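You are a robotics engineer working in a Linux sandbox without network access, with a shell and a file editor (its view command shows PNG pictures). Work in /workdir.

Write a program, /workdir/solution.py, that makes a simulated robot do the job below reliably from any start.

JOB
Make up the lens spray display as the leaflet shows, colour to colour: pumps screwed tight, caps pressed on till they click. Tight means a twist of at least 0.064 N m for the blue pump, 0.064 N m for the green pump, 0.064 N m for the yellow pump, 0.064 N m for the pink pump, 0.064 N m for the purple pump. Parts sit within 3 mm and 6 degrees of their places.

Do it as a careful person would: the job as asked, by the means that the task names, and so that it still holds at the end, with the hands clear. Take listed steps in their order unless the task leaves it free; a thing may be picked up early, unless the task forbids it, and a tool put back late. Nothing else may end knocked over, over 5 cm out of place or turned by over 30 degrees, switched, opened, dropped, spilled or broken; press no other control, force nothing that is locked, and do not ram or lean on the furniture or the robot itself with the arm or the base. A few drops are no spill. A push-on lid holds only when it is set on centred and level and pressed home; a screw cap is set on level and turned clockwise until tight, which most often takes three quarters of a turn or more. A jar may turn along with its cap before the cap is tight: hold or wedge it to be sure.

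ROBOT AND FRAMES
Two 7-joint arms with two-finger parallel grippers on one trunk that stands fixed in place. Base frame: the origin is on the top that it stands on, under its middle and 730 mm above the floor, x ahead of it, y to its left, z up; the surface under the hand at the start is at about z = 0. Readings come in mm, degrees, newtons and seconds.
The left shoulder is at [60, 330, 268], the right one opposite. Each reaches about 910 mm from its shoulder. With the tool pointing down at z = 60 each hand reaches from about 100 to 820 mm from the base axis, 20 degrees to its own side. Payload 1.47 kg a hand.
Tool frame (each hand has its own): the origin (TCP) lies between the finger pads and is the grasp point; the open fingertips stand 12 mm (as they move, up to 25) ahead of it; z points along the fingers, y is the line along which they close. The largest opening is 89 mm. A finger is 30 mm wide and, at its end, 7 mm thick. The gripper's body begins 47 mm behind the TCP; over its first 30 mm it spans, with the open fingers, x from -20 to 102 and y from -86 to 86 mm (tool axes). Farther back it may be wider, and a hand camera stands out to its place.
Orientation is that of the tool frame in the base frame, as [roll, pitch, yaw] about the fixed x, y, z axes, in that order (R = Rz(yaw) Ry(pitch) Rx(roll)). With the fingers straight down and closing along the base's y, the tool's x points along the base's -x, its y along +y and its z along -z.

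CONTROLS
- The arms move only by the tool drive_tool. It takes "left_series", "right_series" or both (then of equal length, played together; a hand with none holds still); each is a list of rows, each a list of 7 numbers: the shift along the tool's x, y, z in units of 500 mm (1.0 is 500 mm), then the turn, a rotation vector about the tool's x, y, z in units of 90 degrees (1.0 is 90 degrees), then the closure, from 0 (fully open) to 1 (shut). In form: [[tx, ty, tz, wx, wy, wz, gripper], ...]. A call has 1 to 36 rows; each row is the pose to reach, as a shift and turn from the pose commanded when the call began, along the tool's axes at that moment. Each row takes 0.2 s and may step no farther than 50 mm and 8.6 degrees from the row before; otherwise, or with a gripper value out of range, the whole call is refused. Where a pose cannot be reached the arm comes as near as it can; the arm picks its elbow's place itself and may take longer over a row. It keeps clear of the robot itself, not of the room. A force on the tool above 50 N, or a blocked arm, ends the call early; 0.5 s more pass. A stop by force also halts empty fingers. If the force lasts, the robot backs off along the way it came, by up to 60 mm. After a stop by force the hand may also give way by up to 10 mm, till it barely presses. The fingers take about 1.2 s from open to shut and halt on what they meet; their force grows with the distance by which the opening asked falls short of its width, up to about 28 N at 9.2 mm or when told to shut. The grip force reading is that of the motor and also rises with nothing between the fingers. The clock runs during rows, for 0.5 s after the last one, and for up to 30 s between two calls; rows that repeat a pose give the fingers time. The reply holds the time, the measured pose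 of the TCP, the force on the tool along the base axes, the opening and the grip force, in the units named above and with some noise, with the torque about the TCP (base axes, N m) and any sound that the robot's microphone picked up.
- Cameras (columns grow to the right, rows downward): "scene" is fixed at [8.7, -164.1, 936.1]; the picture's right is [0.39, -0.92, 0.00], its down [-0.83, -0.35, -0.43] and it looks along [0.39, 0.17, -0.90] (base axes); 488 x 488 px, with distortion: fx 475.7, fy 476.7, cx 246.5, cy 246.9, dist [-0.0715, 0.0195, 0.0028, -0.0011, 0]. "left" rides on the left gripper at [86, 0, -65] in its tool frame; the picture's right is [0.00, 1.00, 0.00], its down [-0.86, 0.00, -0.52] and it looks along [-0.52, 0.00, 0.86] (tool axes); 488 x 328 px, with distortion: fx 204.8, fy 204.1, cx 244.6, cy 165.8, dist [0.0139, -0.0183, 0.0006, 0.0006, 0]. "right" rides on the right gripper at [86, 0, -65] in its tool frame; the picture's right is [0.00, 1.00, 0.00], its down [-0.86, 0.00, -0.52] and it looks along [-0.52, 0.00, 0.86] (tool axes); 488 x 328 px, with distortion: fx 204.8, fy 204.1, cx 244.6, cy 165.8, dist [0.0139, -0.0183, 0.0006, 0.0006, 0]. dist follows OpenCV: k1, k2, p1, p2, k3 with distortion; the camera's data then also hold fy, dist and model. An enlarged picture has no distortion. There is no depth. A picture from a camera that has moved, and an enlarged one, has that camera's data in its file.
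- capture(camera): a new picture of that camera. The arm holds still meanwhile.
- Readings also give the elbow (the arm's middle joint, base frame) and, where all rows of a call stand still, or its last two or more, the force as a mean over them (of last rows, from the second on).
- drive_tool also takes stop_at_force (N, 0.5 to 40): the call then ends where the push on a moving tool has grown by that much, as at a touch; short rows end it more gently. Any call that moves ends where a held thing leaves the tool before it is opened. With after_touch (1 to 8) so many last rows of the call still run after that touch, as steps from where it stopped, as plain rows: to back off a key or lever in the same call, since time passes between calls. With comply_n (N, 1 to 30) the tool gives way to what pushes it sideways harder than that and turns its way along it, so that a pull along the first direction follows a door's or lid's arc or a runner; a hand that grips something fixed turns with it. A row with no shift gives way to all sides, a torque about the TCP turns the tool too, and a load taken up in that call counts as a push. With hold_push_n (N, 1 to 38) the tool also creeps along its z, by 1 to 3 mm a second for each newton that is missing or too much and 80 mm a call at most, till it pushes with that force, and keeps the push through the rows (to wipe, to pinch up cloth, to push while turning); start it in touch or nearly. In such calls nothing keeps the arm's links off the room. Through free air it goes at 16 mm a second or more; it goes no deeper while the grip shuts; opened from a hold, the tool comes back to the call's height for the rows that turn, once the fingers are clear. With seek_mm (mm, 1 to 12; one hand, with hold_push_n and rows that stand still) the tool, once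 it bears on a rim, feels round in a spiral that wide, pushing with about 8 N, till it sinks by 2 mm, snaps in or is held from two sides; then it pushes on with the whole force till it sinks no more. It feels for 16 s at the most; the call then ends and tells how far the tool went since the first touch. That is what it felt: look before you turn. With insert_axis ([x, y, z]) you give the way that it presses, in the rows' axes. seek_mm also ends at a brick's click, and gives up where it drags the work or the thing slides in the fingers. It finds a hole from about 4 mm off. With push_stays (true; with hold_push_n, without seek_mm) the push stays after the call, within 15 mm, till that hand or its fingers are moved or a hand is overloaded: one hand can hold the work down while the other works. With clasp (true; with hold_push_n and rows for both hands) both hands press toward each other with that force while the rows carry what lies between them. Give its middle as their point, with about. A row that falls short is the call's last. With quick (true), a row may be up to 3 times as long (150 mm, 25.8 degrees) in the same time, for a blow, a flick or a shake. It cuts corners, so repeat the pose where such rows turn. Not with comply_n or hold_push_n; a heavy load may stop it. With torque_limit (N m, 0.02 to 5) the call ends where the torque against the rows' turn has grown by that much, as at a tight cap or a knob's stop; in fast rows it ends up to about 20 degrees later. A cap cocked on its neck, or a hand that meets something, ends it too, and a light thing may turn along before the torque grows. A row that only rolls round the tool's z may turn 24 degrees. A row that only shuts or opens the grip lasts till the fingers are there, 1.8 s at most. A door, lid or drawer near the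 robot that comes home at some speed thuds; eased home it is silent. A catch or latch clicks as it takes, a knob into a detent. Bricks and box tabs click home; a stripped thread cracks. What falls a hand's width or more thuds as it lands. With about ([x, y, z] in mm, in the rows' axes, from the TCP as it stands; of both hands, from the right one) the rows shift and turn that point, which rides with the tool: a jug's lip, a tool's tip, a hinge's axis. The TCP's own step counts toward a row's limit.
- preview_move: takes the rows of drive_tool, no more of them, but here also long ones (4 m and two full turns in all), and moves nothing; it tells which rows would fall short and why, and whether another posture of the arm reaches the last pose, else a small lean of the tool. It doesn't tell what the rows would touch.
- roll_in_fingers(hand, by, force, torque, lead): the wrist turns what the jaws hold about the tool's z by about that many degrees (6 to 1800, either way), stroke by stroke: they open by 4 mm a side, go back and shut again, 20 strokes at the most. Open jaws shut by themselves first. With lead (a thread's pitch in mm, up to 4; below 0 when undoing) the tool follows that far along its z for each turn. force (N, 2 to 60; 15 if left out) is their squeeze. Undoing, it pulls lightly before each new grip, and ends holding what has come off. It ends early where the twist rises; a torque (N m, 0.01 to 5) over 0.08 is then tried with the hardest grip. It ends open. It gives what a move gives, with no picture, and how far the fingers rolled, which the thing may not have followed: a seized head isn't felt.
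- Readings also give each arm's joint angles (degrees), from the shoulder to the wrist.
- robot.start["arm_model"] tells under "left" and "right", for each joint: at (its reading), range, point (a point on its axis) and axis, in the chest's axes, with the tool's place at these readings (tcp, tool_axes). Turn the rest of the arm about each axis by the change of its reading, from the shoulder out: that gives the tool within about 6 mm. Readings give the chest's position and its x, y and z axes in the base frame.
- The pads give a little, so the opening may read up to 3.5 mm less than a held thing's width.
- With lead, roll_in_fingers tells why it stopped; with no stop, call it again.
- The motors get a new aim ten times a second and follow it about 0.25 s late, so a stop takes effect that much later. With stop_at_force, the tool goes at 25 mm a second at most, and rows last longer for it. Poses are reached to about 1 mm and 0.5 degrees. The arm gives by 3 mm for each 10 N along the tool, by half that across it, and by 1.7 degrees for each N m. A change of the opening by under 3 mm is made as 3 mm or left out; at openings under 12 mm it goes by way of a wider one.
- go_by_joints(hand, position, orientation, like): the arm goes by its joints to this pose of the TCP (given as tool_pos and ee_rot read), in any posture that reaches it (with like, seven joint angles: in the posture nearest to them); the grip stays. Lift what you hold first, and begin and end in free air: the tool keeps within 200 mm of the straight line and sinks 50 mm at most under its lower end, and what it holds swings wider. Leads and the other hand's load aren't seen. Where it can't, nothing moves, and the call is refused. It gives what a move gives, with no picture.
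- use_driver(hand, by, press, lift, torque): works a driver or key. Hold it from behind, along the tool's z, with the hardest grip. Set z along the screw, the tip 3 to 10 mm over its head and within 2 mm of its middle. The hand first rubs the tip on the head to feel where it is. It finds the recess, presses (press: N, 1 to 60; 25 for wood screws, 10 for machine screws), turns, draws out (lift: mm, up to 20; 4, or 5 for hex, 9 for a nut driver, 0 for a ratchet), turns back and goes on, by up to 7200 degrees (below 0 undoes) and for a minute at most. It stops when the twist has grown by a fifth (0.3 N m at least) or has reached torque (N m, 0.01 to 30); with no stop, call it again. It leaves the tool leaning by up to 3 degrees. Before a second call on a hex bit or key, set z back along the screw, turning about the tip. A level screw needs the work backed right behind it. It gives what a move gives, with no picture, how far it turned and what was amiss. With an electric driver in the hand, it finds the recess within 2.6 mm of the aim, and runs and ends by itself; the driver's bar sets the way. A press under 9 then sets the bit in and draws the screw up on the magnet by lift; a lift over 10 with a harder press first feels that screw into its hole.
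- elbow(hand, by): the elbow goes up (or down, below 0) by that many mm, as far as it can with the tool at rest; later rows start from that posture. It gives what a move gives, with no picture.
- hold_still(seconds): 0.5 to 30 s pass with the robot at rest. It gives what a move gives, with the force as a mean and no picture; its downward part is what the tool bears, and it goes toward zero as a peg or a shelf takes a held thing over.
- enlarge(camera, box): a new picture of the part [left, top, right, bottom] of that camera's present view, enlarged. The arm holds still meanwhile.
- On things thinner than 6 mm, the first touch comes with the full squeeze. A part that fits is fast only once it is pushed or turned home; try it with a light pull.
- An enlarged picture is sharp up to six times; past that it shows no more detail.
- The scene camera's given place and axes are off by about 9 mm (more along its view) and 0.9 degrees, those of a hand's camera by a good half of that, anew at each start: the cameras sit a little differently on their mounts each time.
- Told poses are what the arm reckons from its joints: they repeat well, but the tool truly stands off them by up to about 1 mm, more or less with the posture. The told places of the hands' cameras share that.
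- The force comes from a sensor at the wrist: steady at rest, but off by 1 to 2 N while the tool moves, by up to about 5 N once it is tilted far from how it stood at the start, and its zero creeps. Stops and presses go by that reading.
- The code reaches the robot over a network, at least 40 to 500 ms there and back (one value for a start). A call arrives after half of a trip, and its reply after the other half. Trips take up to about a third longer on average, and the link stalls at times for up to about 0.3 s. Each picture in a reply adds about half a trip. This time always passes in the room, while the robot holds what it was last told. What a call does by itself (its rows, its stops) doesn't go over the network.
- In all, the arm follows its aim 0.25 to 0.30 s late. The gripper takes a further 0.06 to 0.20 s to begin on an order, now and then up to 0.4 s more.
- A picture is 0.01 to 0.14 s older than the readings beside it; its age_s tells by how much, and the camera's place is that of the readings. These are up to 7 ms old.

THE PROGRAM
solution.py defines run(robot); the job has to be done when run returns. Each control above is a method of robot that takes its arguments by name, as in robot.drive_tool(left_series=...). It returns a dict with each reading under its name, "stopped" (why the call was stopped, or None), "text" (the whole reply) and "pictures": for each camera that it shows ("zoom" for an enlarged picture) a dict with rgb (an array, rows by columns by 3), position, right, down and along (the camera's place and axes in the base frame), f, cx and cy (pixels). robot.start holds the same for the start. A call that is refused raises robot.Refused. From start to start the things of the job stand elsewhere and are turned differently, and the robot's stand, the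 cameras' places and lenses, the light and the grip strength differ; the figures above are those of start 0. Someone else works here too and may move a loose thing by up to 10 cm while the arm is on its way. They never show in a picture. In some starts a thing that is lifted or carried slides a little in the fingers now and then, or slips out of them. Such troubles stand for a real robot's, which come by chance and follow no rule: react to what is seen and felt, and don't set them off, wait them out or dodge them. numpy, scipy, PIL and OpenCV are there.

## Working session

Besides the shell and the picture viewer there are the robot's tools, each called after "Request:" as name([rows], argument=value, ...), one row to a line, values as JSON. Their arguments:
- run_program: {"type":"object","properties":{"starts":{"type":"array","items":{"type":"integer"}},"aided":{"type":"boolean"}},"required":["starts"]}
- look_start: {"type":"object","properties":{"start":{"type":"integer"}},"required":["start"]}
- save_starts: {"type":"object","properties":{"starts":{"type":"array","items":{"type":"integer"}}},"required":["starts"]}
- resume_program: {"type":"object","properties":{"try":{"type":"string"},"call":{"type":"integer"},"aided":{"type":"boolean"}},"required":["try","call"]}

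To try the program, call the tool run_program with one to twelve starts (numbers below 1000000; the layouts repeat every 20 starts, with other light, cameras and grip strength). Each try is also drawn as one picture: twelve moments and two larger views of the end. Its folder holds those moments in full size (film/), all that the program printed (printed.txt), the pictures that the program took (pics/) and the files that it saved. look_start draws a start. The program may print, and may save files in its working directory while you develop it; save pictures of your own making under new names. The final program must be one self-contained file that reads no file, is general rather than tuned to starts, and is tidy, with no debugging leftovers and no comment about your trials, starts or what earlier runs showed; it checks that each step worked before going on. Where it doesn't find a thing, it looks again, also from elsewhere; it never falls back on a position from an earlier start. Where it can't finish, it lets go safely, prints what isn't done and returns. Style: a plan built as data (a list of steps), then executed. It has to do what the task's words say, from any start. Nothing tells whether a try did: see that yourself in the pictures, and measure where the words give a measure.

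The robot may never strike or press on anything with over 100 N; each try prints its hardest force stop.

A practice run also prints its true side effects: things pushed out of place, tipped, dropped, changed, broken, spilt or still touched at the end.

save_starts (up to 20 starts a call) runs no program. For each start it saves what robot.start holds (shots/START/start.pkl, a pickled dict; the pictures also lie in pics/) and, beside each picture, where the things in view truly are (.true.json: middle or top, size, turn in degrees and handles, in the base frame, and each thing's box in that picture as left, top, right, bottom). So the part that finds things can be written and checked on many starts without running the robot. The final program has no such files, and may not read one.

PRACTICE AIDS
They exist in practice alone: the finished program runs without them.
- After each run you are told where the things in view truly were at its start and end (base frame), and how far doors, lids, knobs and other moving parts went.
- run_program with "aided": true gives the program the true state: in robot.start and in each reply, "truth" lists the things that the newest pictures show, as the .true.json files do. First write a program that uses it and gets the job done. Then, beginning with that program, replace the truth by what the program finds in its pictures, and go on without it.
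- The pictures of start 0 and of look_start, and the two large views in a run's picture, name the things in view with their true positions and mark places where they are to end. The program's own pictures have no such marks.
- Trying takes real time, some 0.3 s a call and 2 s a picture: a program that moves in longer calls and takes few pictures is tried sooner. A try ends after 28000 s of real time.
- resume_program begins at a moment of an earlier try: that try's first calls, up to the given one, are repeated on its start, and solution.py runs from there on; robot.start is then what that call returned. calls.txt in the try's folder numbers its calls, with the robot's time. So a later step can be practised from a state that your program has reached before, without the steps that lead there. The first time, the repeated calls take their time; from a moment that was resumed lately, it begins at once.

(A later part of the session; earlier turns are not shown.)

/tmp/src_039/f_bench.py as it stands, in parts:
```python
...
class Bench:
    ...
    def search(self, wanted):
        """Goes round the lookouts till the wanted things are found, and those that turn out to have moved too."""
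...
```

```bash
cd /workdir && grep -HE "(refind|watch) (block|holder|card) " runs/0{27,30,31,32,33,34,38,39}_*/trace.txt | python3 -c "
import sys,re
for l in sys.stdin:
    m=re.search(r'\[([^\]]*)\]',l);v=[float(x) for x in m.group(1).split()]
    if max(abs(v[0]),abs(v[1]))>7 or 'LOST' in l: print(l.strip()[5:150].replace('/trace.txt',''))
"; sed -n '/def differ/,/^$/p' src/a_geometry.py; cat dev/fake.py
```

```text
027_start40: 221  459.5   watch block 0.08 3 [ 0.  0.  0. -0.  0. -0.] LOST err [ 1.8  3.  -0.4] tilt 0/0
027_start40: 330  672.6   watch block 0.11 4 [ 0.  0.  0.  0. -0.  0.] LOST err [ 0.4 -0.2 -0.4] tilt 0/0
027_start40: 339  692.0   watch block 0.19 6 [ 0.  0.  0.  0. -0.  0.] LOST err [ 0.4 -0.2 -0.4] tilt 0/0
027_start40: 343  701.6   watch block 0.20 9 [ 0.  0.  0.  0. -0.  0.] LOST err [ 0.4 -0.2 -0.4] tilt 0/0
027_start40: 347  711.1   watch block 0.20 12 [ 0.  0.  0.  0. -0.  0.] LOST err [ 0.4 -0.2 -0.4] tilt 0/0
027_start40: 352  722.8   watch block 0.19 15 [ 0.  0.  0.  0. -0.  0.] LOST err [ 0.4 -0.2 -0.4] tilt 0/0
027_start40: 356  733.5   watch block 0.21 18 [ 0.  0.  0.  0. -0.  0.] LOST err [ 0.4 -0.2 -0.4] tilt 0/0
027_start40: 360  741.2   watch block 0.20 21 [ 0.  0.  0.  0. -0.  0.] LOST err [ 0.4 -0.2 -0.4] tilt 0/0
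027_start40: 364  750.1   watch block 0.20 24 [ 0.  0.  0.  0. -0.  0.] LOST err [ 0.4 -0.2 -0.4] tilt 0/0
027_start40: 470 1000.4   watch block 0.16 3 [0. 0. 0. 0. 0. 0.] LOST err [ 0.3  0.3 -0.4] tilt 0/0
027_start40: 470 1000.4   watch block 0.13 6 [0. 0. 0. 0. 0. 0.] LOST err [ 0.3  0.3 -0.4] tilt 0/0
027_start40: 474 1018.5   watch block 0.16 9 [0. 0. 0. 0. 0. 0.] LOST err [ 0.3  0.3 -0.4] tilt 0/0
027_start40: 478 1038.6   watch block 0.16 12 [0. 0. 0. 0. 0. 0.] LOST err [ 0.3  0.3 -0.4] tilt 0/0
027_start40: 483 1062.6   watch block 0.16 15 [0. 0. 0. 0. 0. 0.] LOST err [ 0.3  0.3 -0.4] tilt 0/0
027_start40: 487 1091.0   watch block 0.18 18 [0. 0. 0. 0. 0. 0.] LOST err [ 0.3  0.3 -0.4] tilt 0/0
027_start40: 491 1116.1   watch block 0.18 21 [0. 0. 0. 0. 0. 0.] LOST err [ 0.3  0.3 -0.4] tilt 0/0
027_start40: 495 1146.9   watch block 0.18 24 [0. 0. 0. 0. 0. 0.] LOST err [ 0.3  0.3 -0.4] tilt 0/0
027_start40: 681 1915.6   watch block 0.06 4 [ 0. -0.  0. -0. -0. -0.] LOST err [ 0.   0.2 -0.4] tilt 0/0
027_start40: 690 1931.4   watch block 0.07 6 [ 0. -0.  0. -0. -0. -0.] LOST err [ 0.   0.2 -0.4] tilt 0/0
027_start40: 694 1948.8   watch block 0.07 9 [ 0. -0.  0. -0. -0. -0.] LOST err [ 0.   0.2 -0.4] tilt 0/0
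027_start40: 698 1970.1   watch block 0.21 12 [ 0. -0.  0. -0. -0. -0.] LOST err [ 0.   0.2 -0.4] tilt 0/0
027_start40: 703 1994.4   watch block 0.21 15 [ 0. -0.  0. -0. -0. -0.] LOST err [ 0.   0.2 -0.4] tilt 0/0
027_start40: 707 2020.3   watch block 0.21 18 [ 0. -0.  0. -0. -0. -0.] LOST err [ 0.   0.2 -0.4] tilt 0/0
027_start40: 711 2051.2   watch block 0.07 21 [ 0. -0.  0. -0. -0. -0.] LOST err [ 0.   0.2 -0.4] tilt 0/0
027_start40: 715 2086.1   watch block 0.21 24 [ 0. -0.  0. -0. -0. -0.] LOST err [ 0.   0.2 -0.4] tilt 0/0
027_start40: 732 2152.3   watch block 0.05 6 [ 0. -0.  0. -0. -0. -0.] LOST err [ 0.   0.2 -0.4] tilt 0/0
027_start40: 736 2168.6   watch block 0.05 9 [ 0. -0.  0. -0. -0. -0.] LOST err [ 0.   0.2 -0.4] tilt 0/0
027_start40: 740 2189.2   watch block 0.08 12 [ 0. -0.  0. -0. -0. -0.] LOST err [ 0.   0.2 -0.4] tilt 0/0
027_start40: 745 2213.1   watch block 0.08 15 [ 0. -0.  0. -0. -0. -0.] LOST err [ 0.   0.2 -0.4] tilt 0/0
027_start40: 749 2239.1   watch block 0.09 18 [ 0. -0.  0. -0. -0. -0.] LOST err [ 0.   0.2 -0.4] tilt 0/0
027_start40: 753 2262.2   watch block 0.12 21 [ 0. -0.  0. -0. -0. -0.] LOST err [ 0.   0.2 -0.4] tilt 0/0
027_start40: 757 2287.0   watch block 0.12 24 [ 0. -0.  0. -0. -0. -0.] LOST err [ 0.   0.2 -0.4] tilt 0/0
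027_start40: 765 2319.5   watch block 0.10 6 [ 0. -0.  0. -0. -0. -0.] LOST err [ 0.   0.2 -0.4] tilt 0/0
027_start40: 769 2337.8   watch block 0.10 9 [ 0. -0.  0. -0. -0. -0.] LOST err [ 0.   0.2 -0.4] tilt 0/0
027_start40: 773 2357.6   watch block 0.09 12 [ 0. -0.  0. -0. -0. -0.] LOST err [ 0.   0.2 -0.4] tilt 0/0
027_start40: 777 2382.7   watch block 0.10 15 [ 0. -0.  0. -0. -0. -0.] LOST err [ 0.   0.2 -0.4] tilt 0/0
027_start40: 781 2410.5   watch block 0.10 18 [ 0. -0.  0. -0. -0. -0.] LOST err [ 0.   0.2 -0.4] tilt 0/0
027_start40: 785 2433.3   watch block 0.08 21 [ 0. -0.  0. -0. -0. -0.] LOST err [ 0.   0.2 -0.4] tilt 0/0
027_start40: 789 2460.0   watch block 0.08 24 [ 0. -0.  0. -0. -0. -0.] LOST err [ 0.   0.2 -0.4] tilt 0/0
027_start40: 806 2517.8   watch block 0.10 6 [ 0. -0.  0. -0. -0. -0.] LOST err [ 0.   0.2 -0.4] tilt 0/0
027_start40: 810 2536.3   watch block 0.10 9 [ 0. -0.  0. -0. -0. -0.] LOST err [ 0.   0.2 -0.4] tilt 0/0
027_start40: 814 2559.1   watch block 0.17 12 [ 0. -0.  0. -0. -0. -0.] LOST err [ 0.   0.2 -0.4] tilt 0/0
027_start40: 818 2584.5   watch block 0.17 15 [ 0. -0.  0. -0. -0. -0.] LOST err [ 0.   0.2 -0.4] tilt 0/0
027_start40: 822 2610.3   watch block 0.17 18 [ 0. -0.  0. -0. -0. -0.] LOST err [ 0.   0.2 -0.4] tilt 0/0
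027_start40: 826 2637.5   watch block 0.08 21 [ 0. -0.  0. -0. -0. -0.] LOST err [ 0.   0.2 -0.4] tilt 0/0
027_start40: 830 2667.9   watch block 0.17 24 [ 0. -0.  0. -0. -0. -0.] LOST err [ 0.   0.2 -0.4] tilt 0/0
027_start40: 838 2700.7   watch block 0.07 6 [ 0. -0.  0. -0. -0. -0.] LOST err [ 0.   0.2 -0.4] tilt 0/0
027_start40: 842 2715.7   watch block 0.07 9 [ 0. -0.  0. -0. -0. -0.] LOST err [ 0.   0.2 -0.4] tilt 0/0
027_start40: 846 2732.8   watch block 0.18 12 [ 0. -0.  0. -0. -0. -0.] LOST err [ 0.   0.2 -0.4] tilt 0/0
027_start40: 850 2752.1   watch block 0.18 15 [ 0. -0.  0. -0. -0. -0.] LOST err [ 0.   0.2 -0.4] tilt 0/0
027_start40: 854 2774.8   watch block 0.18 18 [ 0. -0.  0. -0. -0. -0.] LOST err [ 0.   0.2 -0.4] tilt 0/0
027_start40: 858 2796.4   watch block 0.05 21 [ 0. -0.  0. -0. -0. -0.] LOST err [ 0.   0.2 -0.4] tilt 0/0
027_start40: 862 2821.7   watch block 0.18 24 [ 0. -0.  0. -0. -0. -0.] LOST err [ 0.   0.2 -0.4] tilt 0/0
027_start40: 868 2857.9   watch block 0.07 4 [ 0. -0.  0. -0. -0. -0.] LOST err [ 0.   0.2 -0.4] tilt 0/0
027_start40: 877 2881.6   watch block 0.07 6 [ 0. -0.  0. -0. -0. -0.] LOST err [ 0.   0.2 -0.4] tilt 0/0
027_start40: 881 2897.1   watch block 0.04 9 [ 0. -0.  0. -0. -0. -0.] LOST err [ 0.   0.2 -0.4] tilt 0/0
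027_start40: 885 2915.2   watch block 0.17 12 [ 0. -0.  0. -0. -0. -0.] LOST err [ 0.   0.2 -0.4] tilt 0/0
027_start40: 890 2939.4   watch block 0.17 15 [ 0. -0.  0. -0. -0. -0.] LOST err [ 0.   0.2 -0.4] tilt 0/0
027_start40: 894 2962.2   watch block 0.17 18 [ 0. -0.  0. -0. -0. -0.] LOST err [ 0.   0.2 -0.4] tilt 0/0
027_start40: 898 2984.6   watch block 0.18 21 [ 0. -0.  0. -0. -0. -0.] LOST err [ 0.   0.2 -0.4] tilt 0/0
027_start40: 902 3011.8   watch block 0.18 24 [ 0. -0.  0. -0. -0. -0.] LOST err [ 0.   0.2 -0.4] tilt 0/0
027_start40: 919 3077.5   watch block 0.08 6 [ 0. -0.  0. -0. -0. -0.] LOST err [ 0.   0.2 -0.4] tilt 0/0
027_start40: 923 3099.4   watch block 0.08 9 [ 0. -0.  0. -0. -0. -0.] LOST err [ 0.   0.2 -0.4] tilt 0/0
027_start40: 927 3123.3   watch block 0.09 12 [ 0. -0.  0. -0. -0. -0.] LOST err [ 0.   0.2 -0.4] tilt 0/0
027_start40: 932 3153.3   watch block 0.09 15 [ 0. -0.  0. -0. -0. -0.] LOST err [ 0.   0.2 -0.4] tilt 0/0
027_start40: 936 3181.4   watch block 0.09 18 [ 0. -0.  0. -0. -0. -0.] LOST err [ 0.   0.2 -0.4] tilt 0/0
027_start40: 940 3207.5   watch block 0.09 21 [ 0. -0.  0. -0. -0. -0.] LOST err [ 0.   0.2 -0.4] tilt 0/0
027_start40: 944 3236.3   watch block 0.11 24 [ 0. -0.  0. -0. -0. -0.] LOST err [ 0.   0.2 -0.4] tilt 0/0
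027_start40: 952 3275.9   watch block 0.10 6 [ 0. -0.  0. -0. -0. -0.] LOST err [ 0.   0.2 -0.4] tilt 0/0
027_start40: 956 3294.0   watch block 0.24 9 [ 0. -0.  0. -0. -0. -0.] LOST err [ 0.   0.2 -0.4] tilt 0/0
027_start40: 960 3314.6   watch block 0.24 12 [ 0. -0.  0. -0. -0. -0.] LOST err [ 0.   0.2 -0.4] tilt 0/0
027_start40: 964 3336.5   watch block 0.24 15 [ 0. -0.  0. -0. -0. -0.] LOST err [ 0.   0.2 -0.4] tilt 0/0
027_start40: 968 3357.8   watch block 0.24 18 [ 0. -0.  0. -0. -0. -0.] LOST err [ 0.   0.2 -0.4] tilt 0/0
027_start40: 972 3380.5   watch block 0.24 21 [ 0. -0.  0. -0. -0. -0.] LOST err [ 0.   0.2 -0.4] tilt 0/0
027_start40: 989 3432.7   watch block 0.07 6 [ 0. -0.  0. -0. -0. -0.] LOST err [ 0.   0.2 -0.4] tilt 0/0
027_start40: 993 3448.9   watch block 0.04 9 [ 0. -0.  0. -0. -0. -0.] LOST err [ 0.   0.2 -0.4] tilt 0/0
027_start40: 997 3464.8   watch block 0.06 12 [ 0. -0.  0. -0. -0. -0.] LOST err [ 0.   0.2 -0.4] tilt 0/0
027_start40:1001 3484.0   watch block 0.06 15 [ 0. -0.  0. -0. -0. -0.] LOST err [ 0.   0.2 -0.4] tilt 0/0
027_start40:1005 3508.6   watch block 0.09 18 [ 0. -0.  0. -0. -0. -0.] LOST err [ 0.   0.2 -0.4] tilt 0/0
027_start40:1009 3531.3   watch block 0.08 21 [ 0. -0.  0. -0. -0. -0.] LOST err [ 0.   0.2 -0.4] tilt 0/0
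027_start40:1013 3559.6   watch block 0.08 24 [ 0. -0.  0. -0. -0. -0.] LOST err [ 0.   0.2 -0.4] tilt 0/0
027_start40:1021 3591.5   watch block 0.13 6 [ 0. -0.  0. -0. -0. -0.] LOST err [ 0.   0.2 -0.4] tilt 0/0
027_start40:1025 3613.2   watch block 0.11 9 [ 0. -0.  0. -0. -0. -0.] LOST err [ 0.   0.2 -0.4] tilt 0/0
027_start40:1029 3639.7   watch block 0.12 12 [ 0. -0.  0. -0. -0. -0.] LOST err [ 0.   0.2 -0.4] tilt 0/0
027_start40:1033 3670.9   watch block 0.12 15 [ 0. -0.  0. -0. -0. -0.] LOST err [ 0.   0.2 -0.4] tilt 0/0
027_start40:1037 3700.5   watch block 0.12 18 [ 0. -0.  0. -0. -0. -0.] LOST err [ 0.   0.2 -0.4] tilt 0/0
027_start40:1041 3729.8   watch block 0.12 21 [ 0. -0.  0. -0. -0. -0.] LOST err [ 0.   0.2 -0.4] tilt 0/0
027_start40:1045 3757.6   watch block 0.12 24 [ 0. -0.  0. -0. -0. -0.] LOST err [ 0.   0.2 -0.4] tilt 0/0
027_start40:1051 3796.1   watch block 0.18 4 [ 0. -0.  0. -0. -0. -0.] LOST err [ 0.   0.2 -0.4] tilt 0/0
027_start40:1060 3812.5   watch block 0.07 6 [ 0. -0.  0. -0. -0. -0.] LOST err [ 0.   0.2 -0.4] tilt 0/0
027_start40:1064 3831.8   watch block 0.09 9 [ 0. -0.  0. -0. -0. -0.] LOST err [ 0.   0.2 -0.4] tilt 0/0
027_start40:1068 3854.2   watch block 0.11 12 [ 0. -0.  0. -0. -0. -0.] LOST err [ 0.   0.2 -0.4] tilt 0/0
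027_start40:1073 3876.8   watch block 0.08 15 [ 0. -0.  0. -0. -0. -0.] LOST err [ 0.   0.2 -0.4] tilt 0/0
027_start40:1077 3906.6   watch block 0.11 18 [ 0. -0.  0. -0. -0. -0.] LOST err [ 0.   0.2 -0.4] tilt 0/0
027_start40:1081 3935.0   watch block 0.07 21 [ 0. -0.  0. -0. -0. -0.] LOST err [ 0.   0.2 -0.4] tilt 0/0
027_start40:1085 3968.1   watch block 0.11 24 [ 0. -0.  0. -0. -0. -0.] LOST err [ 0.   0.2 -0.4] tilt 0/0
027_start40:1102 4026.8   watch block 0.09 6 [ 0. -0.  0. -0. -0. -0.] LOST err [ 0.   0.2 -0.4] tilt 0/0
027_start40:1106 4047.9   watch block 0.10 9 [ 0. -0.  0. -0. -0. -0.] LOST err [ 0.   0.2 -0.4] tilt 0/0
027_start40:1110 4072.8   watch block 0.16 12 [ 0. -0.  0. -0. -0. -0.] LOST err [ 0.   0.2 -0.4] tilt 0/0
027_start40:1115 4105.1   watch block 0.16 15 [ 0. -0.  0. -0. -0. -0.] LOST err [ 0.   0.2 -0.4] tilt 0/0
027_start40:1119 4131.5   watch block 0.16 18 [ 0. -0.  0. -0. -0. -0.] LOST err [ 0.   0.2 -0.4] tilt 0/0
027_start40:1123 4152.2   watch block 0.07 21 [ 0. -0.  0. -0. -0. -0.] LOST err [ 0.   0.2 -0.4] tilt 0/0
027_start40:1127 4178.6   watch block 0.16 24 [ 0. -0.  0. -0. -0. -0.] LOST err [ 0.   0.2 -0.4] tilt 0/0
027_start40:1135 4219.2   watch block 0.10 6 [ 0. -0.  0. -0. -0. -0.] LOST err [ 0.   0.2 -0.4] tilt 0/0
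027_start40:1139 4236.8   watch block 0.11 9 [ 0. -0.  0. -0. -0. -0.] LOST err [ 0.   0.2 -0.4] tilt 0/0
027_start40:1143 4255.8   watch block 0.13 12 [ 0. -0.  0. -0. -0. -0.] LOST err [ 0.   0.2 -0.4] tilt 0/0
027_start40:1147 4278.1   watch block 0.13 15 [ 0. -0.  0. -0. -0. -0.] LOST err [ 0.   0.2 -0.4] tilt 0/0
027_start40:1151 4303.3   watch block 0.13 18 [ 0. -0.  0. -0. -0. -0.] LOST err [ 0.   0.2 -0.4] tilt 0/0
027_start40:1155 4334.6   watch block 0.11 21 [ 0. -0.  0. -0. -0. -0.] LOST err [ 0.   0.2 -0.4] tilt 0/0
027_start40:1159 4367.9   watch block 0.15 24 [ 0. -0.  0. -0. -0. -0.] LOST err [ 0.   0.2 -0.4] tilt 0/0
027_start40:1167 4411.9   watch block 0.07 6 [ 0. -0.  0. -0. -0. -0.] LOST err [ 0.   0.2 -0.4] tilt 0/0
027_start40:1171 4432.0   watch block 0.05 9 [ 0. -0.  0. -0. -0. -0.] LOST err [ 0.   0.2 -0.4] tilt 0/0
027_start40:1175 4452.7   watch block 0.08 12 [ 0. -0.  0. -0. -0. -0.] LOST err [ 0.   0.2 -0.4] tilt 0/0
027_start40:1179 4474.9   watch block 0.08 15 [ 0. -0.  0. -0. -0. -0.] LOST err [ 0.   0.2 -0.4] tilt 0/0
027_start40:1183 4499.6   watch block 0.08 18 [ 0. -0.  0. -0. -0. -0.] LOST err [ 0.   0.2 -0.4] tilt 0/0
027_start40:1187 4525.2   watch block 0.06 21 [ 0. -0.  0. -0. -0. -0.] LOST err [ 0.   0.2 -0.4] tilt 0/0
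027_start40:1191 4556.5   watch block 0.08 24 [ 0. -0.  0. -0. -0. -0.] LOST err [ 0.   0.2 -0.4] tilt 0/0
027_start40:1199 4600.8   watch block 0.08 6 [ 0. -0.  0. -0. -0. -0.] LOST err [ 0.   0.2 -0.4] tilt 0/0
027_start40:1203 4616.8   watch block 0.15 9 [ 0. -0.  0. -0. -0. -0.] LOST err [ 0.   0.2 -0.4] tilt 0/0
027_start40:1207 4634.0   watch block 0.15 12 [ 0. -0.  0. -0. -0. -0.] LOST err [ 0.   0.2 -0.4] tilt 0/0
027_start40:1211 4652.9   watch block 0.04 15 [ 0. -0.  0. -0. -0. -0.] LOST err [ 0.   0.2 -0.4] tilt 0/0
027_start40:1215 4675.3   watch block 0.16 18 [ 0. -0.  0. -0. -0. -0.] LOST err [ 0.   0.2 -0.4] tilt 0/0
027_start40:1219 4702.2   watch block 0.15 21 [ 0. -0.  0. -0. -0. -0.] LOST err [ 0.   0.2 -0.4] tilt 0/0
027_start40:1223 4729.5   watch block 0.15 24 [ 0. -0.  0. -0. -0. -0.] LOST err [ 0.   0.2 -0.4] tilt 0/0
027_start40:1231 4765.0   watch block 0.08 6 [ 0. -0.  0. -0. -0. -0.] LOST err [ 0.   0.2 -0.4] tilt 0/0
027_start40:1235 4782.4   watch block 0.10 9 [ 0. -0.  0. -0. -0. -0.] LOST err [ 0.   0.2 -0.4] tilt 0/0
027_start40:1239 4802.6   watch block 0.11 12 [ 0. -0.  0. -0. -0. -0.] LOST err [ 0.   0.2 -0.4] tilt 0/0
027_start40:1243 4825.4   watch block 0.11 15 [ 0. -0.  0. -0. -0. -0.] LOST err [ 0.   0.2 -0.4] tilt 0/0
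027_start40:1247 4853.2   watch block 0.08 18 [ 0. -0.  0. -0. -0. -0.] LOST err [ 0.   0.2 -0.4] tilt 0/0
027_start40:1251 4878.9   watch block 0.09 21 [ 0. -0.  0. -0. -0. -0.] LOST err [ 0.   0.2 -0.4] tilt 0/0
027_start40:1255 4910.1   watch block 0.09 24 [ 0. -0.  0. -0. -0. -0.] LOST err [ 0.   0.2 -0.4] tilt 0/0
027_start40:1263 4947.0   watch block 0.11 6 [ 0. -0.  0. -0. -0. -0.] LOST err [ 0.   0.2 -0.4] tilt 0/0
027_start40:1267 4964.8   watch block 0.11 9 [ 0. -0.  0. -0. -0. -0.] LOST err [ 0.   0.2 -0.4] tilt 0/0
027_start40:1271 4986.6   watch block 0.12 12 [ 0. -0.  0. -0. -0. -0.] LOST err [ 0.   0.2 -0.4] tilt 0/0
027_start40:1275 5011.0   watch block 0.11 15 [ 0. -0.  0. -0. -0. -0.] LOST err [ 0.   0.2 -0.4] tilt 0/0
027_start40:1279 5038.9   watch block 0.12 18 [ 0. -0.  0. -0. -0. -0.] LOST err [ 0.   0.2 -0.4] tilt 0/0
027_start40:1283 5066.2   watch block 0.06 21 [ 0. -0.  0. -0. -0. -0.] LOST err [ 0.   0.2 -0.4] tilt 0/0
027_start40:1287 5097.7   watch block 0.09 24 [ 0. -0.  0. -0. -0. -0.] LOST err [ 0.   0.2 -0.4] tilt 0/0
027_start40:1295 5133.1   watch block 0.12 6 [ 0. -0.  0. -0. -0. -0.] LOST err [ 0.   0.2 -0.4] tilt 0/0
027_start40:1299 5152.4   watch block 0.12 9 [ 0. -0.  0. -0. -0. -0.] LOST err [ 0.   0.2 -0.4] tilt 0/0
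027_start40:1303 5172.8   watch block 0.11 12 [ 0. -0.  0. -0. -0. -0.] LOST err [ 0.   0.2 -0.4] tilt 0/0
027_start40:1307 5198.1   watch block 0.11 15 [ 0. -0.  0. -0. -0. -0.] LOST err [ 0.   0.2 -0.4] tilt 0/0
< truncated lines 143-2162 >
..._start48:1796 5486.5   watch block 0.16 21 [ 0.  0.  0. -0.  0. -0.] LOST err [ 0.7 -0.8 -0.4] tilt 0/0
027_start48:1800 5497.9   watch block 0.16 24 [ 0.  0.  0. -0.  0. -0.] LOST err [ 0.7 -0.8 -0.4] tilt 0/0
027_start48:1808 5513.7   watch block 0.20 6 [ 0.  0.  0. -0.  0. -0.] LOST err [ 0.7 -0.8 -0.4] tilt 0/0
027_start48:1812 5523.1   watch block 0.21 9 [ 0.  0.  0. -0.  0. -0.] LOST err [ 0.7 -0.8 -0.4] tilt 0/0
027_start48:1816 5533.9   watch block 0.20 12 [ 0.  0.  0. -0.  0. -0.] LOST err [ 0.7 -0.8 -0.4] tilt 0/0
027_start48:1820 5545.2   watch block 0.20 15 [ 0.  0.  0. -0.  0. -0.] LOST err [ 0.7 -0.8 -0.4] tilt 0/0
027_start48:1824 5558.8   watch block 0.20 18 [ 0.  0.  0. -0.  0. -0.] LOST err [ 0.7 -0.8 -0.4] tilt 0/0
027_start48:1828 5574.0   watch block 0.20 21 [ 0.  0.  0. -0.  0. -0.] LOST err [ 0.7 -0.8 -0.4] tilt 0/0
027_start48:1832 5589.2   watch block 0.20 24 [ 0.  0.  0. -0.  0. -0.] LOST err [ 0.7 -0.8 -0.4] tilt 0/0
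027_start48:1840 5604.8   watch block 0.18 6 [ 0.  0.  0. -0.  0. -0.] LOST err [ 0.7 -0.8 -0.4] tilt 0/0
027_start48:1844 5613.9   watch block 0.19 9 [ 0.  0.  0. -0.  0. -0.] LOST err [ 0.7 -0.8 -0.4] tilt 0/0
027_start48:1848 5623.7   watch block 0.19 12 [ 0.  0.  0. -0.  0. -0.] LOST err [ 0.7 -0.8 -0.4] tilt 0/0
027_start48:1852 5634.6   watch block 0.18 15 [ 0.  0.  0. -0.  0. -0.] LOST err [ 0.7 -0.8 -0.4] tilt 0/0
027_start48:1856 5648.2   watch block 0.17 18 [ 0.  0.  0. -0.  0. -0.] LOST err [ 0.7 -0.8 -0.4] tilt 0/0
027_start48:1860 5663.7   watch block 0.16 21 [ 0.  0.  0. -0.  0. -0.] LOST err [ 0.7 -0.8 -0.4] tilt 0/0
027_start48:1864 5678.5   watch block 0.16 24 [ 0.  0.  0. -0.  0. -0.] LOST err [ 0.7 -0.8 -0.4] tilt 0/0
027_start48:1872 5694.9   watch block 0.14 6 [ 0.  0.  0. -0.  0. -0.] LOST err [ 0.7 -0.8 -0.4] tilt 0/0
027_start48:1876 5704.9   watch block 0.17 9 [ 0.  0.  0. -0.  0. -0.] LOST err [ 0.7 -0.8 -0.4] tilt 0/0
027_start48:1880 5715.4   watch block 0.16 12 [ 0.  0.  0. -0.  0. -0.] LOST err [ 0.7 -0.8 -0.4] tilt 0/0
027_start48:1884 5726.4   watch block 0.17 15 [ 0.  0.  0. -0.  0. -0.] LOST err [ 0.7 -0.8 -0.4] tilt 0/0
027_start48:1888 5738.9   watch block 0.17 18 [ 0.  0.  0. -0.  0. -0.] LOST err [ 0.7 -0.8 -0.4] tilt 0/0
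027_start48:1892 5753.2   watch block 0.17 21 [ 0.  0.  0. -0.  0. -0.] LOST err [ 0.7 -0.8 -0.4] tilt 0/0
027_start48:1896 5766.4   watch block 0.17 24 [ 0.  0.  0. -0.  0. -0.] LOST err [ 0.7 -0.8 -0.4] tilt 0/0
027_start48:1904 5781.5   watch block 0.14 6 [ 0.  0.  0. -0.  0. -0.] LOST err [ 0.7 -0.8 -0.4] tilt 0/0
027_start48:1908 5790.8   watch block 0.16 9 [ 0.  0.  0. -0.  0. -0.] LOST err [ 0.7 -0.8 -0.4] tilt 0/0
027_start48:1912 5800.3   watch block 0.16 12 [ 0.  0.  0. -0.  0. -0.] LOST err [ 0.7 -0.8 -0.4] tilt 0/0
027_start48:1916 5810.8   watch block 0.16 15 [ 0.  0.  0. -0.  0. -0.] LOST err [ 0.7 -0.8 -0.4] tilt 0/0
027_start48:1920 5822.6   watch block 0.16 18 [ 0.  0.  0. -0.  0. -0.] LOST err [ 0.7 -0.8 -0.4] tilt 0/0
027_start48:1924 5832.7   watch block 0.16 21 [ 0.  0.  0. -0.  0. -0.] LOST err [ 0.7 -0.8 -0.4] tilt 0/0
027_start48:1928 5842.3   watch block 0.16 24 [ 0.  0.  0. -0.  0. -0.] LOST err [ 0.7 -0.8 -0.4] tilt 0/0
027_start48:1936 5865.8   watch block 0.18 6 [ 0.  0.  0. -0.  0. -0.] LOST err [ 0.7 -0.8 -0.4] tilt 0/0
027_start48:1940 5874.7   watch block 0.19 9 [ 0.  0.  0. -0.  0. -0.] LOST err [ 0.7 -0.8 -0.4] tilt 0/0
027_start48:1944 5884.8   watch block 0.19 12 [ 0.  0.  0. -0.  0. -0.] LOST err [ 0.7 -0.8 -0.4] tilt 0/0
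027_start48:1948 5895.5   watch block 0.19 15 [ 0.  0.  0. -0.  0. -0.] LOST err [ 0.7 -0.8 -0.4] tilt 0/0
027_start48:1952 5908.1   watch block 0.20 18 [ 0.  0.  0. -0.  0. -0.] LOST err [ 0.7 -0.8 -0.4] tilt 0/0
027_start48:1956 5917.6   watch block 0.19 21 [ 0.  0.  0. -0.  0. -0.] LOST err [ 0.7 -0.8 -0.4] tilt 0/0
027_start48:1960 5928.2   watch block 0.19 24 [ 0.  0.  0. -0.  0. -0.] LOST err [ 0.7 -0.8 -0.4] tilt 0/0
027_start48:1968 5947.8   watch block 0.21 6 [ 0.  0.  0. -0.  0. -0.] LOST err [ 0.7 -0.8 -0.4] tilt 0/0
027_start48:1972 5956.8   watch block 0.20 9 [ 0.  0.  0. -0.  0. -0.] LOST err [ 0.7 -0.8 -0.4] tilt 0/0
027_start48:1976 5966.8   watch block 0.20 12 [ 0.  0.  0. -0.  0. -0.] LOST err [ 0.7 -0.8 -0.4] tilt 0/0
027_start48:1980 5979.3   watch block 0.20 15 [ 0.  0.  0. -0.  0. -0.] LOST err [ 0.7 -0.8 -0.4] tilt 0/0
027_start48:1984 5988.1   watch block 0.20 18 [ 0.  0.  0. -0.  0. -0.] LOST err [ 0.7 -0.8 -0.4] tilt 0/0
027_start48:1988 5998.1   watch block 0.19 21 [ 0.  0.  0. -0.  0. -0.] LOST err [ 0.7 -0.8 -0.4] tilt 0/0
027_start48:1996 6019.2   watch block 0.17 6 [ 0.  0.  0. -0.  0. -0.] LOST err [ 0.7 -0.8 -0.4] tilt 0/0
027_start48:2000 6028.6   watch block 0.18 9 [ 0.  0.  0. -0.  0. -0.] LOST err [ 0.7 -0.8 -0.4] tilt 0/0
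027_start48:2004 6038.1   watch block 0.18 12 [ 0.  0.  0. -0.  0. -0.] LOST err [ 0.7 -0.8 -0.4] tilt 0/0
027_start48:2008 6048.1   watch block 0.19 15 [ 0.  0.  0. -0.  0. -0.] LOST err [ 0.7 -0.8 -0.4] tilt 0/0
027_start48:2012 6060.2   watch block 0.19 18 [ 0.  0.  0. -0.  0. -0.] LOST err [ 0.7 -0.8 -0.4] tilt 0/0
027_start48:2016 6069.3   watch block 0.18 21 [ 0.  0.  0. -0.  0. -0.] LOST err [ 0.7 -0.8 -0.4] tilt 0/0
027_start48:2020 6079.3   watch block 0.18 24 [ 0.  0.  0. -0.  0. -0.] LOST err [ 0.7 -0.8 -0.4] tilt 0/0
027_start48:2028 6102.5   watch block 0.17 6 [ 0.  0.  0. -0.  0. -0.] LOST err [ 0.7 -0.8 -0.4] tilt 0/0
027_start48:2032 6111.8   watch block 0.18 9 [ 0.  0.  0. -0.  0. -0.] LOST err [ 0.7 -0.8 -0.4] tilt 0/0
027_start48:2036 6121.7   watch block 0.17 12 [ 0.  0.  0. -0.  0. -0.] LOST err [ 0.7 -0.8 -0.4] tilt 0/0
027_start48:2040 6132.4   watch block 0.19 15 [ 0.  0.  0. -0.  0. -0.] LOST err [ 0.7 -0.8 -0.4] tilt 0/0
027_start48:2044 6144.2   watch block 0.18 18 [ 0.  0.  0. -0.  0. -0.] LOST err [ 0.7 -0.8 -0.4] tilt 0/0
027_start48:2048 6154.1   watch block 0.18 21 [ 0.  0.  0. -0.  0. -0.] LOST err [ 0.7 -0.8 -0.4] tilt 0/0
027_start48:2052 6165.4   watch block 0.18 24 [ 0.  0.  0. -0.  0. -0.] LOST err [ 0.7 -0.8 -0.4] tilt 0/0
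027_start48:2060 6180.1   watch block 0.17 6 [ 0.  0.  0. -0.  0. -0.] LOST err [ 0.7 -0.8 -0.4] tilt 0/0
027_start48:2064 6189.6   watch block 0.18 9 [ 0.  0.  0. -0.  0. -0.] LOST err [ 0.7 -0.8 -0.4] tilt 0/0
027_start48:2068 6200.2   watch block 0.18 12 [ 0.  0.  0. -0.  0. -0.] LOST err [ 0.7 -0.8 -0.4] tilt 0/0
027_start48:2072 6211.5   watch block 0.17 15 [ 0.  0.  0. -0.  0. -0.] LOST err [ 0.7 -0.8 -0.4] tilt 0/0
027_start48:2076 6223.4   watch block 0.16 18 [ 0.  0.  0. -0.  0. -0.] LOST err [ 0.7 -0.8 -0.4] tilt 0/0
027_start48:2080 6233.0   watch block 0.17 21 [ 0.  0.  0. -0.  0. -0.] LOST err [ 0.7 -0.8 -0.4] tilt 0/0
027_start48:2084 6243.6   watch block 0.17 24 [ 0.  0.  0. -0.  0. -0.] LOST err [ 0.7 -0.8 -0.4] tilt 0/0
027_start48:2092 6257.9   watch block 0.18 6 [ 0.  0.  0. -0.  0. -0.] LOST err [ 0.7 -0.8 -0.4] tilt 0/0
027_start48:2096 6267.9   watch block 0.19 9 [ 0.  0.  0. -0.  0. -0.] LOST err [ 0.7 -0.8 -0.4] tilt 0/0
027_start48:2100 6278.1   watch block 0.18 12 [ 0.  0.  0. -0.  0. -0.] LOST err [ 0.7 -0.8 -0.4] tilt 0/0
027_start48:2104 6288.6   watch block 0.18 15 [ 0.  0.  0. -0.  0. -0.] LOST err [ 0.7 -0.8 -0.4] tilt 0/0
027_start48:2108 6301.5   watch block 0.19 18 [ 0.  0.  0. -0.  0. -0.] LOST err [ 0.7 -0.8 -0.4] tilt 0/0
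027_start48:2112 6311.3   watch block 0.19 21 [ 0.  0.  0. -0.  0. -0.] LOST err [ 0.7 -0.8 -0.4] tilt 0/0
027_start48:2116 6322.7   watch block 0.18 24 [ 0.  0.  0. -0.  0. -0.] LOST err [ 0.7 -0.8 -0.4] tilt 0/0
027_start48:2124 6338.7   watch block 0.17 6 [ 0.  0.  0. -0.  0. -0.] LOST err [ 0.7 -0.8 -0.4] tilt 0/0
027_start48:2128 6348.4   watch block 0.18 9 [ 0.  0.  0. -0.  0. -0.] LOST err [ 0.7 -0.8 -0.4] tilt 0/0
027_start48:2132 6358.9   watch block 0.18 12 [ 0.  0.  0. -0.  0. -0.] LOST err [ 0.7 -0.8 -0.4] tilt 0/0
027_start48:2136 6370.3   watch block 0.17 15 [ 0.  0.  0. -0.  0. -0.] LOST err [ 0.7 -0.8 -0.4] tilt 0/0
027_start48:2140 6383.1   watch block 0.18 18 [ 0.  0.  0. -0.  0. -0.] LOST err [ 0.7 -0.8 -0.4] tilt 0/0
027_start48:2144 6393.2   watch block 0.17 21 [ 0.  0.  0. -0.  0. -0.] LOST err [ 0.7 -0.8 -0.4] tilt 0/0
027_start48:2148 6404.6   watch block 0.17 24 [ 0.  0.  0. -0.  0. -0.] LOST err [ 0.7 -0.8 -0.4] tilt 0/0
027_start48:2156 6420.3   watch block 0.16 6 [ 0.  0.  0. -0.  0. -0.] LOST err [ 0.7 -0.8 -0.4] tilt 0/0
027_start48:2160 6430.4   watch block 0.16 9 [ 0.  0.  0. -0.  0. -0.] LOST err [ 0.7 -0.8 -0.4] tilt 0/0
027_start48:2164 6440.6   watch block 0.16 12 [ 0.  0.  0. -0.  0. -0.] LOST err [ 0.7 -0.8 -0.4] tilt 0/0
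027_start48:2168 6451.1   watch block 0.18 15 [ 0.  0.  0. -0.  0. -0.] LOST err [ 0.7 -0.8 -0.4] tilt 0/0
027_start48:2172 6464.2   watch block 0.18 18 [ 0.  0.  0. -0.  0. -0.] LOST err [ 0.7 -0.8 -0.4] tilt 0/0
027_start48:2176 6474.1   watch block 0.18 21 [ 0.  0.  0. -0.  0. -0.] LOST err [ 0.7 -0.8 -0.4] tilt 0/0
027_start48:2180 6485.8   watch block 0.18 24 [ 0.  0.  0. -0.  0. -0.] LOST err [ 0.7 -0.8 -0.4] tilt 0/0
027_start48:2188 6500.4   watch block 0.20 6 [ 0.  0.  0. -0.  0. -0.] LOST err [ 0.7 -0.8 -0.4] tilt 0/0
027_start48:2192 6509.9   watch block 0.21 9 [ 0.  0.  0. -0.  0. -0.] LOST err [ 0.7 -0.8 -0.4] tilt 0/0
027_start48:2196 6520.1   watch block 0.21 12 [ 0.  0.  0. -0.  0. -0.] LOST err [ 0.7 -0.8 -0.4] tilt 0/0
027_start48:2200 6530.4   watch block 0.20 15 [ 0.  0.  0. -0.  0. -0.] LOST err [ 0.7 -0.8 -0.4] tilt 0/0
027_start48:2204 6542.5   watch block 0.20 18 [ 0.  0.  0. -0.  0. -0.] LOST err [ 0.7 -0.8 -0.4] tilt 0/0
027_start48:2208 6552.1   watch block 0.20 21 [ 0.  0.  0. -0.  0. -0.] LOST err [ 0.7 -0.8 -0.4] tilt 0/0
027_start48:2212 6563.3   watch block 0.19 24 [ 0.  0.  0. -0.  0. -0.] LOST err [ 0.7 -0.8 -0.4] tilt 0/0
030_start53: 431  845.8   refind card 0.90 2 [-40.3  -5.    0.2  -2.1   0.   -0.1]  err [ 40.3 -10.9   0. ] tilt 0/2
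030_start53: 435  849.0   refind card 0.29 2 [ 0. -0.  0. -0.  0.  0.] LOST err [ 40.3 -10.9   0. ] tilt 0/2
030_start53: 450  873.6   refind card 0.19 2 [0. 0. 0. 0. 0. 0.] LOST err [ 40.  -12.5   0. ] tilt 0/2
030_start53: 459  882.2   watch card 0.67 6 [41.7  3.3  0.   1.9 -0.  -0.1]  err [ 0.3  0.3 -0. ] tilt 2/2
030_start55: 556 1093.2   refind card 0.91 2 [-22.4   5.7   0.1   2.2   0.    0. ]  err [-22.4   2.1  -0. ] tilt 1/2
030_start55: 560 1097.2   refind card 0.24 2 [ 0.  0.  0. -0.  0.  0.] LOST err [-22.4   2.1  -0. ] tilt 1/2
030_start55: 570 1113.6   watch card 0.10 6 [ 0.  0.  0. -0.  0.  0.] LOST err [-22.4   2.1  -0. ] tilt 1/2
030_start55: 574 1122.5   watch card 0.58 9 [23.3 -1.   0.  -0.8 -0.  -0.4]  err [ 0.9  2.1 -0. ] tilt 0/2
030_start56: 558  987.4   refind card 0.34 2 [-74.8  -0.8  -0.   -1.7  -0.1  -2.9]  err [ 73.5 -12.8   0. ] tilt 0/2
030_start56: 562  990.6   refind card 0.33 2 [93.1  0.2 -0.  -0.4 -0.   3.1]  err [-17.7   5.6  -0. ] tilt 0/2
030_start56: 566  993.6   refind card 0.39 2 [-46.1   6.3   0.1   2.2   0.   -0.1]  err [27.3 -4.6 -0. ] tilt 2/2
030_start56: 570  996.8   refind card 0.86 2 [25.  -8.   0.2 -2.7 -0.  -0. ]  err [ 3.3  3.3 -0. ] tilt 1/2
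030_start56: 574  999.5   refind card 0.13 2 [ 0.  0.  0. -0.  0. -0.] LOST err [ 3.3  3.3 -0. ] tilt 1/2
030_start56: 589 1023.6   refind card 0.35 2 [-44.6   6.4   0.1   2.8  -0.   -0.4]  err [44.  -6.9 -0. ] tilt 2/2
030_start56: 593 1026.9   refind card 0.28 2 [-0. -0.  0.  0. -0. -0.] LOST err [44.  -6.9 -0. ] tilt 2/2
030_start56: 602 1038.8   watch card 0.19 6 [-0. -0.  0.  0. -0. -0.] LOST err [44.  -6.9 -0. ] tilt 2/2
030_start56: 606 1045.3   watch card 0.21 9 [-0. -0.  0.  0. -0. -0.] LOST err [44.  -6.9 -0. ] tilt 2/2
030_start56: 611 1054.1   watch card 0.45 9 [45.5 -0.8  0.  -0.3  0.  -0.1]  err [-0.9  0.4 -0. ] tilt 2/2
030_start56: 641 1107.8   watch card 0.33 6 [ 0. -0.  0. -0. -0.  0.] LOST err [ 4.8  0.1 -0.3] tilt 0/4
030_start56: 645 1115.7   watch card 0.29 9 [ 0. -0.  0. -0. -0.  0.] LOST err [ 4.8  0.1 -0.3] tilt 0/4
030_start56: 649 1122.6   watch card 0.11 9 [ 0. -0.  0. -0. -0.  0.] LOST err [ 4.8  0.1 -0.3] tilt 0/4
030_start56: 653 1129.9   watch card 0.52 9 [-13.5   1.6  -4.6  -0.1  -5.7 179.9]  err [ 1.6 13.7 -5.1] tilt 4/4
033_start72: 531 1001.7   watch card 0.38 6 [0. 0. 0. 0. 0. 0.] LOST
033_start72: 539 1016.1   watch card 0.37 9 [0. 0. 0. 0. 0. 0.] LOST
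039_start121: 477  946.7   watch card 0.39 9 [0. 0. 0. 0. 0. 0.] LOST
039_start121: 481  953.3   watch card 0.38 9 [0. 0. 0. 0. 0. 0.] LOST
039_start121: 486  962.1   watch card 0.36 9 [0. 0. 0. 0. 0. 0.] LOST
039_start141:  71  136.1   watch block 0.09 3 [ 0. -0.  0.  0. -0.  0.] LOST
039_start141:  94  167.3   watch block 0.75 6 [30.3  0.7  0.1 -0.   0.   2.9]
039_start141: 170  316.7   refind block 0.82 2 [ 8. -4. -0.  0. -0. -0.]
def differ(a, b, mm, degrees):
    step = inverse(a) @ b
    return norm(step[:3, 3]) > mm or norm(rotvec(step)) > degrees

import pickle,sys,numpy as np,copy
class Fake:
    class Refused(Exception): pass
    def __init__(s,g,start):
        s.g=g;s.start=start;s.r={k:v for k,v in start.items() if k not in('pictures','arm_model')}
        s.arm={h:g['Arm'](start['arm_model'][h],g['shift'](*start['chest position'])) for h in('left','right')}
        s.r['t']=0;s.r['text']='';s.r['stopped']=None
    def set(s,h,q):
        T=s.arm[h].tool(np.array([q]))[0];s.r[h+'_joint angles']=list(q);s.r[h+'_tool_pos']=list(T[:3,3]);s.r[h+'_ee_rot']=list(s.g['Rotation'].from_matrix(T[:3,:3]).as_euler('xyz',degrees=True))
    def go_by_joints(s,hand,position,orientation,like):
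        s.r['t']+=1+abs(np.array(like)-s.r[hand+'_joint angles']).max()/60;s.set(hand,like);return dict(s.r)
    def drive_tool(s,**k):
        g=s.g
        for h in('left','right'):
            if h+'_series' in k:
                q=np.array([s.r[h+'_joint angles']]);T0=s.arm[h].tool(q)[0];prev=np.eye(4)
                assert len(k[h+'_series'])<=36
                for row in k[h+'_series']:
                    D=g['shift'](*np.array(row[:3])*500)@g['turn'](*np.array(row[3:6])*90);st=g['inverse'](prev)@D;prev=D
                    assert g['norm'](st[:3,3])<=50 and (g['norm'](g['rotvec'](st))<=8.6 or g['norm'](g['rotvec'](st)[:2])<1e-6)
                    q,ok=s.arm[h].solve(T0@D,q,rounds=4);s.r['t']+=.2
                s.set(h,q[0]);s.r[h+'_gripper_width']=89*(1-row[6])
        s.r['t']+=.7;return dict(s.r)
    def capture(s,**k):
        sys.path.insert(0,'.');from truth import truth
        return {'truth':list(truth(2).values())}
    def enlarge(s,**k): return {}
    def hold_still(s,**k): return dict(s.r)
    def roll_in_fingers(s,**k): return dict(s.r)
if __name__=='__main__':
    g={};exec(open('solution.py').read(),g)
    st=pickle.load(open('shots/2/start.pkl','rb'))
    if len(sys.argv)>1: st.update(pickle.load(open(sys.argv[1],'rb'))[int(sys.argv[2])][2])
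    g['save']=lambda:0
    g['run'](Fake(g,st))
```

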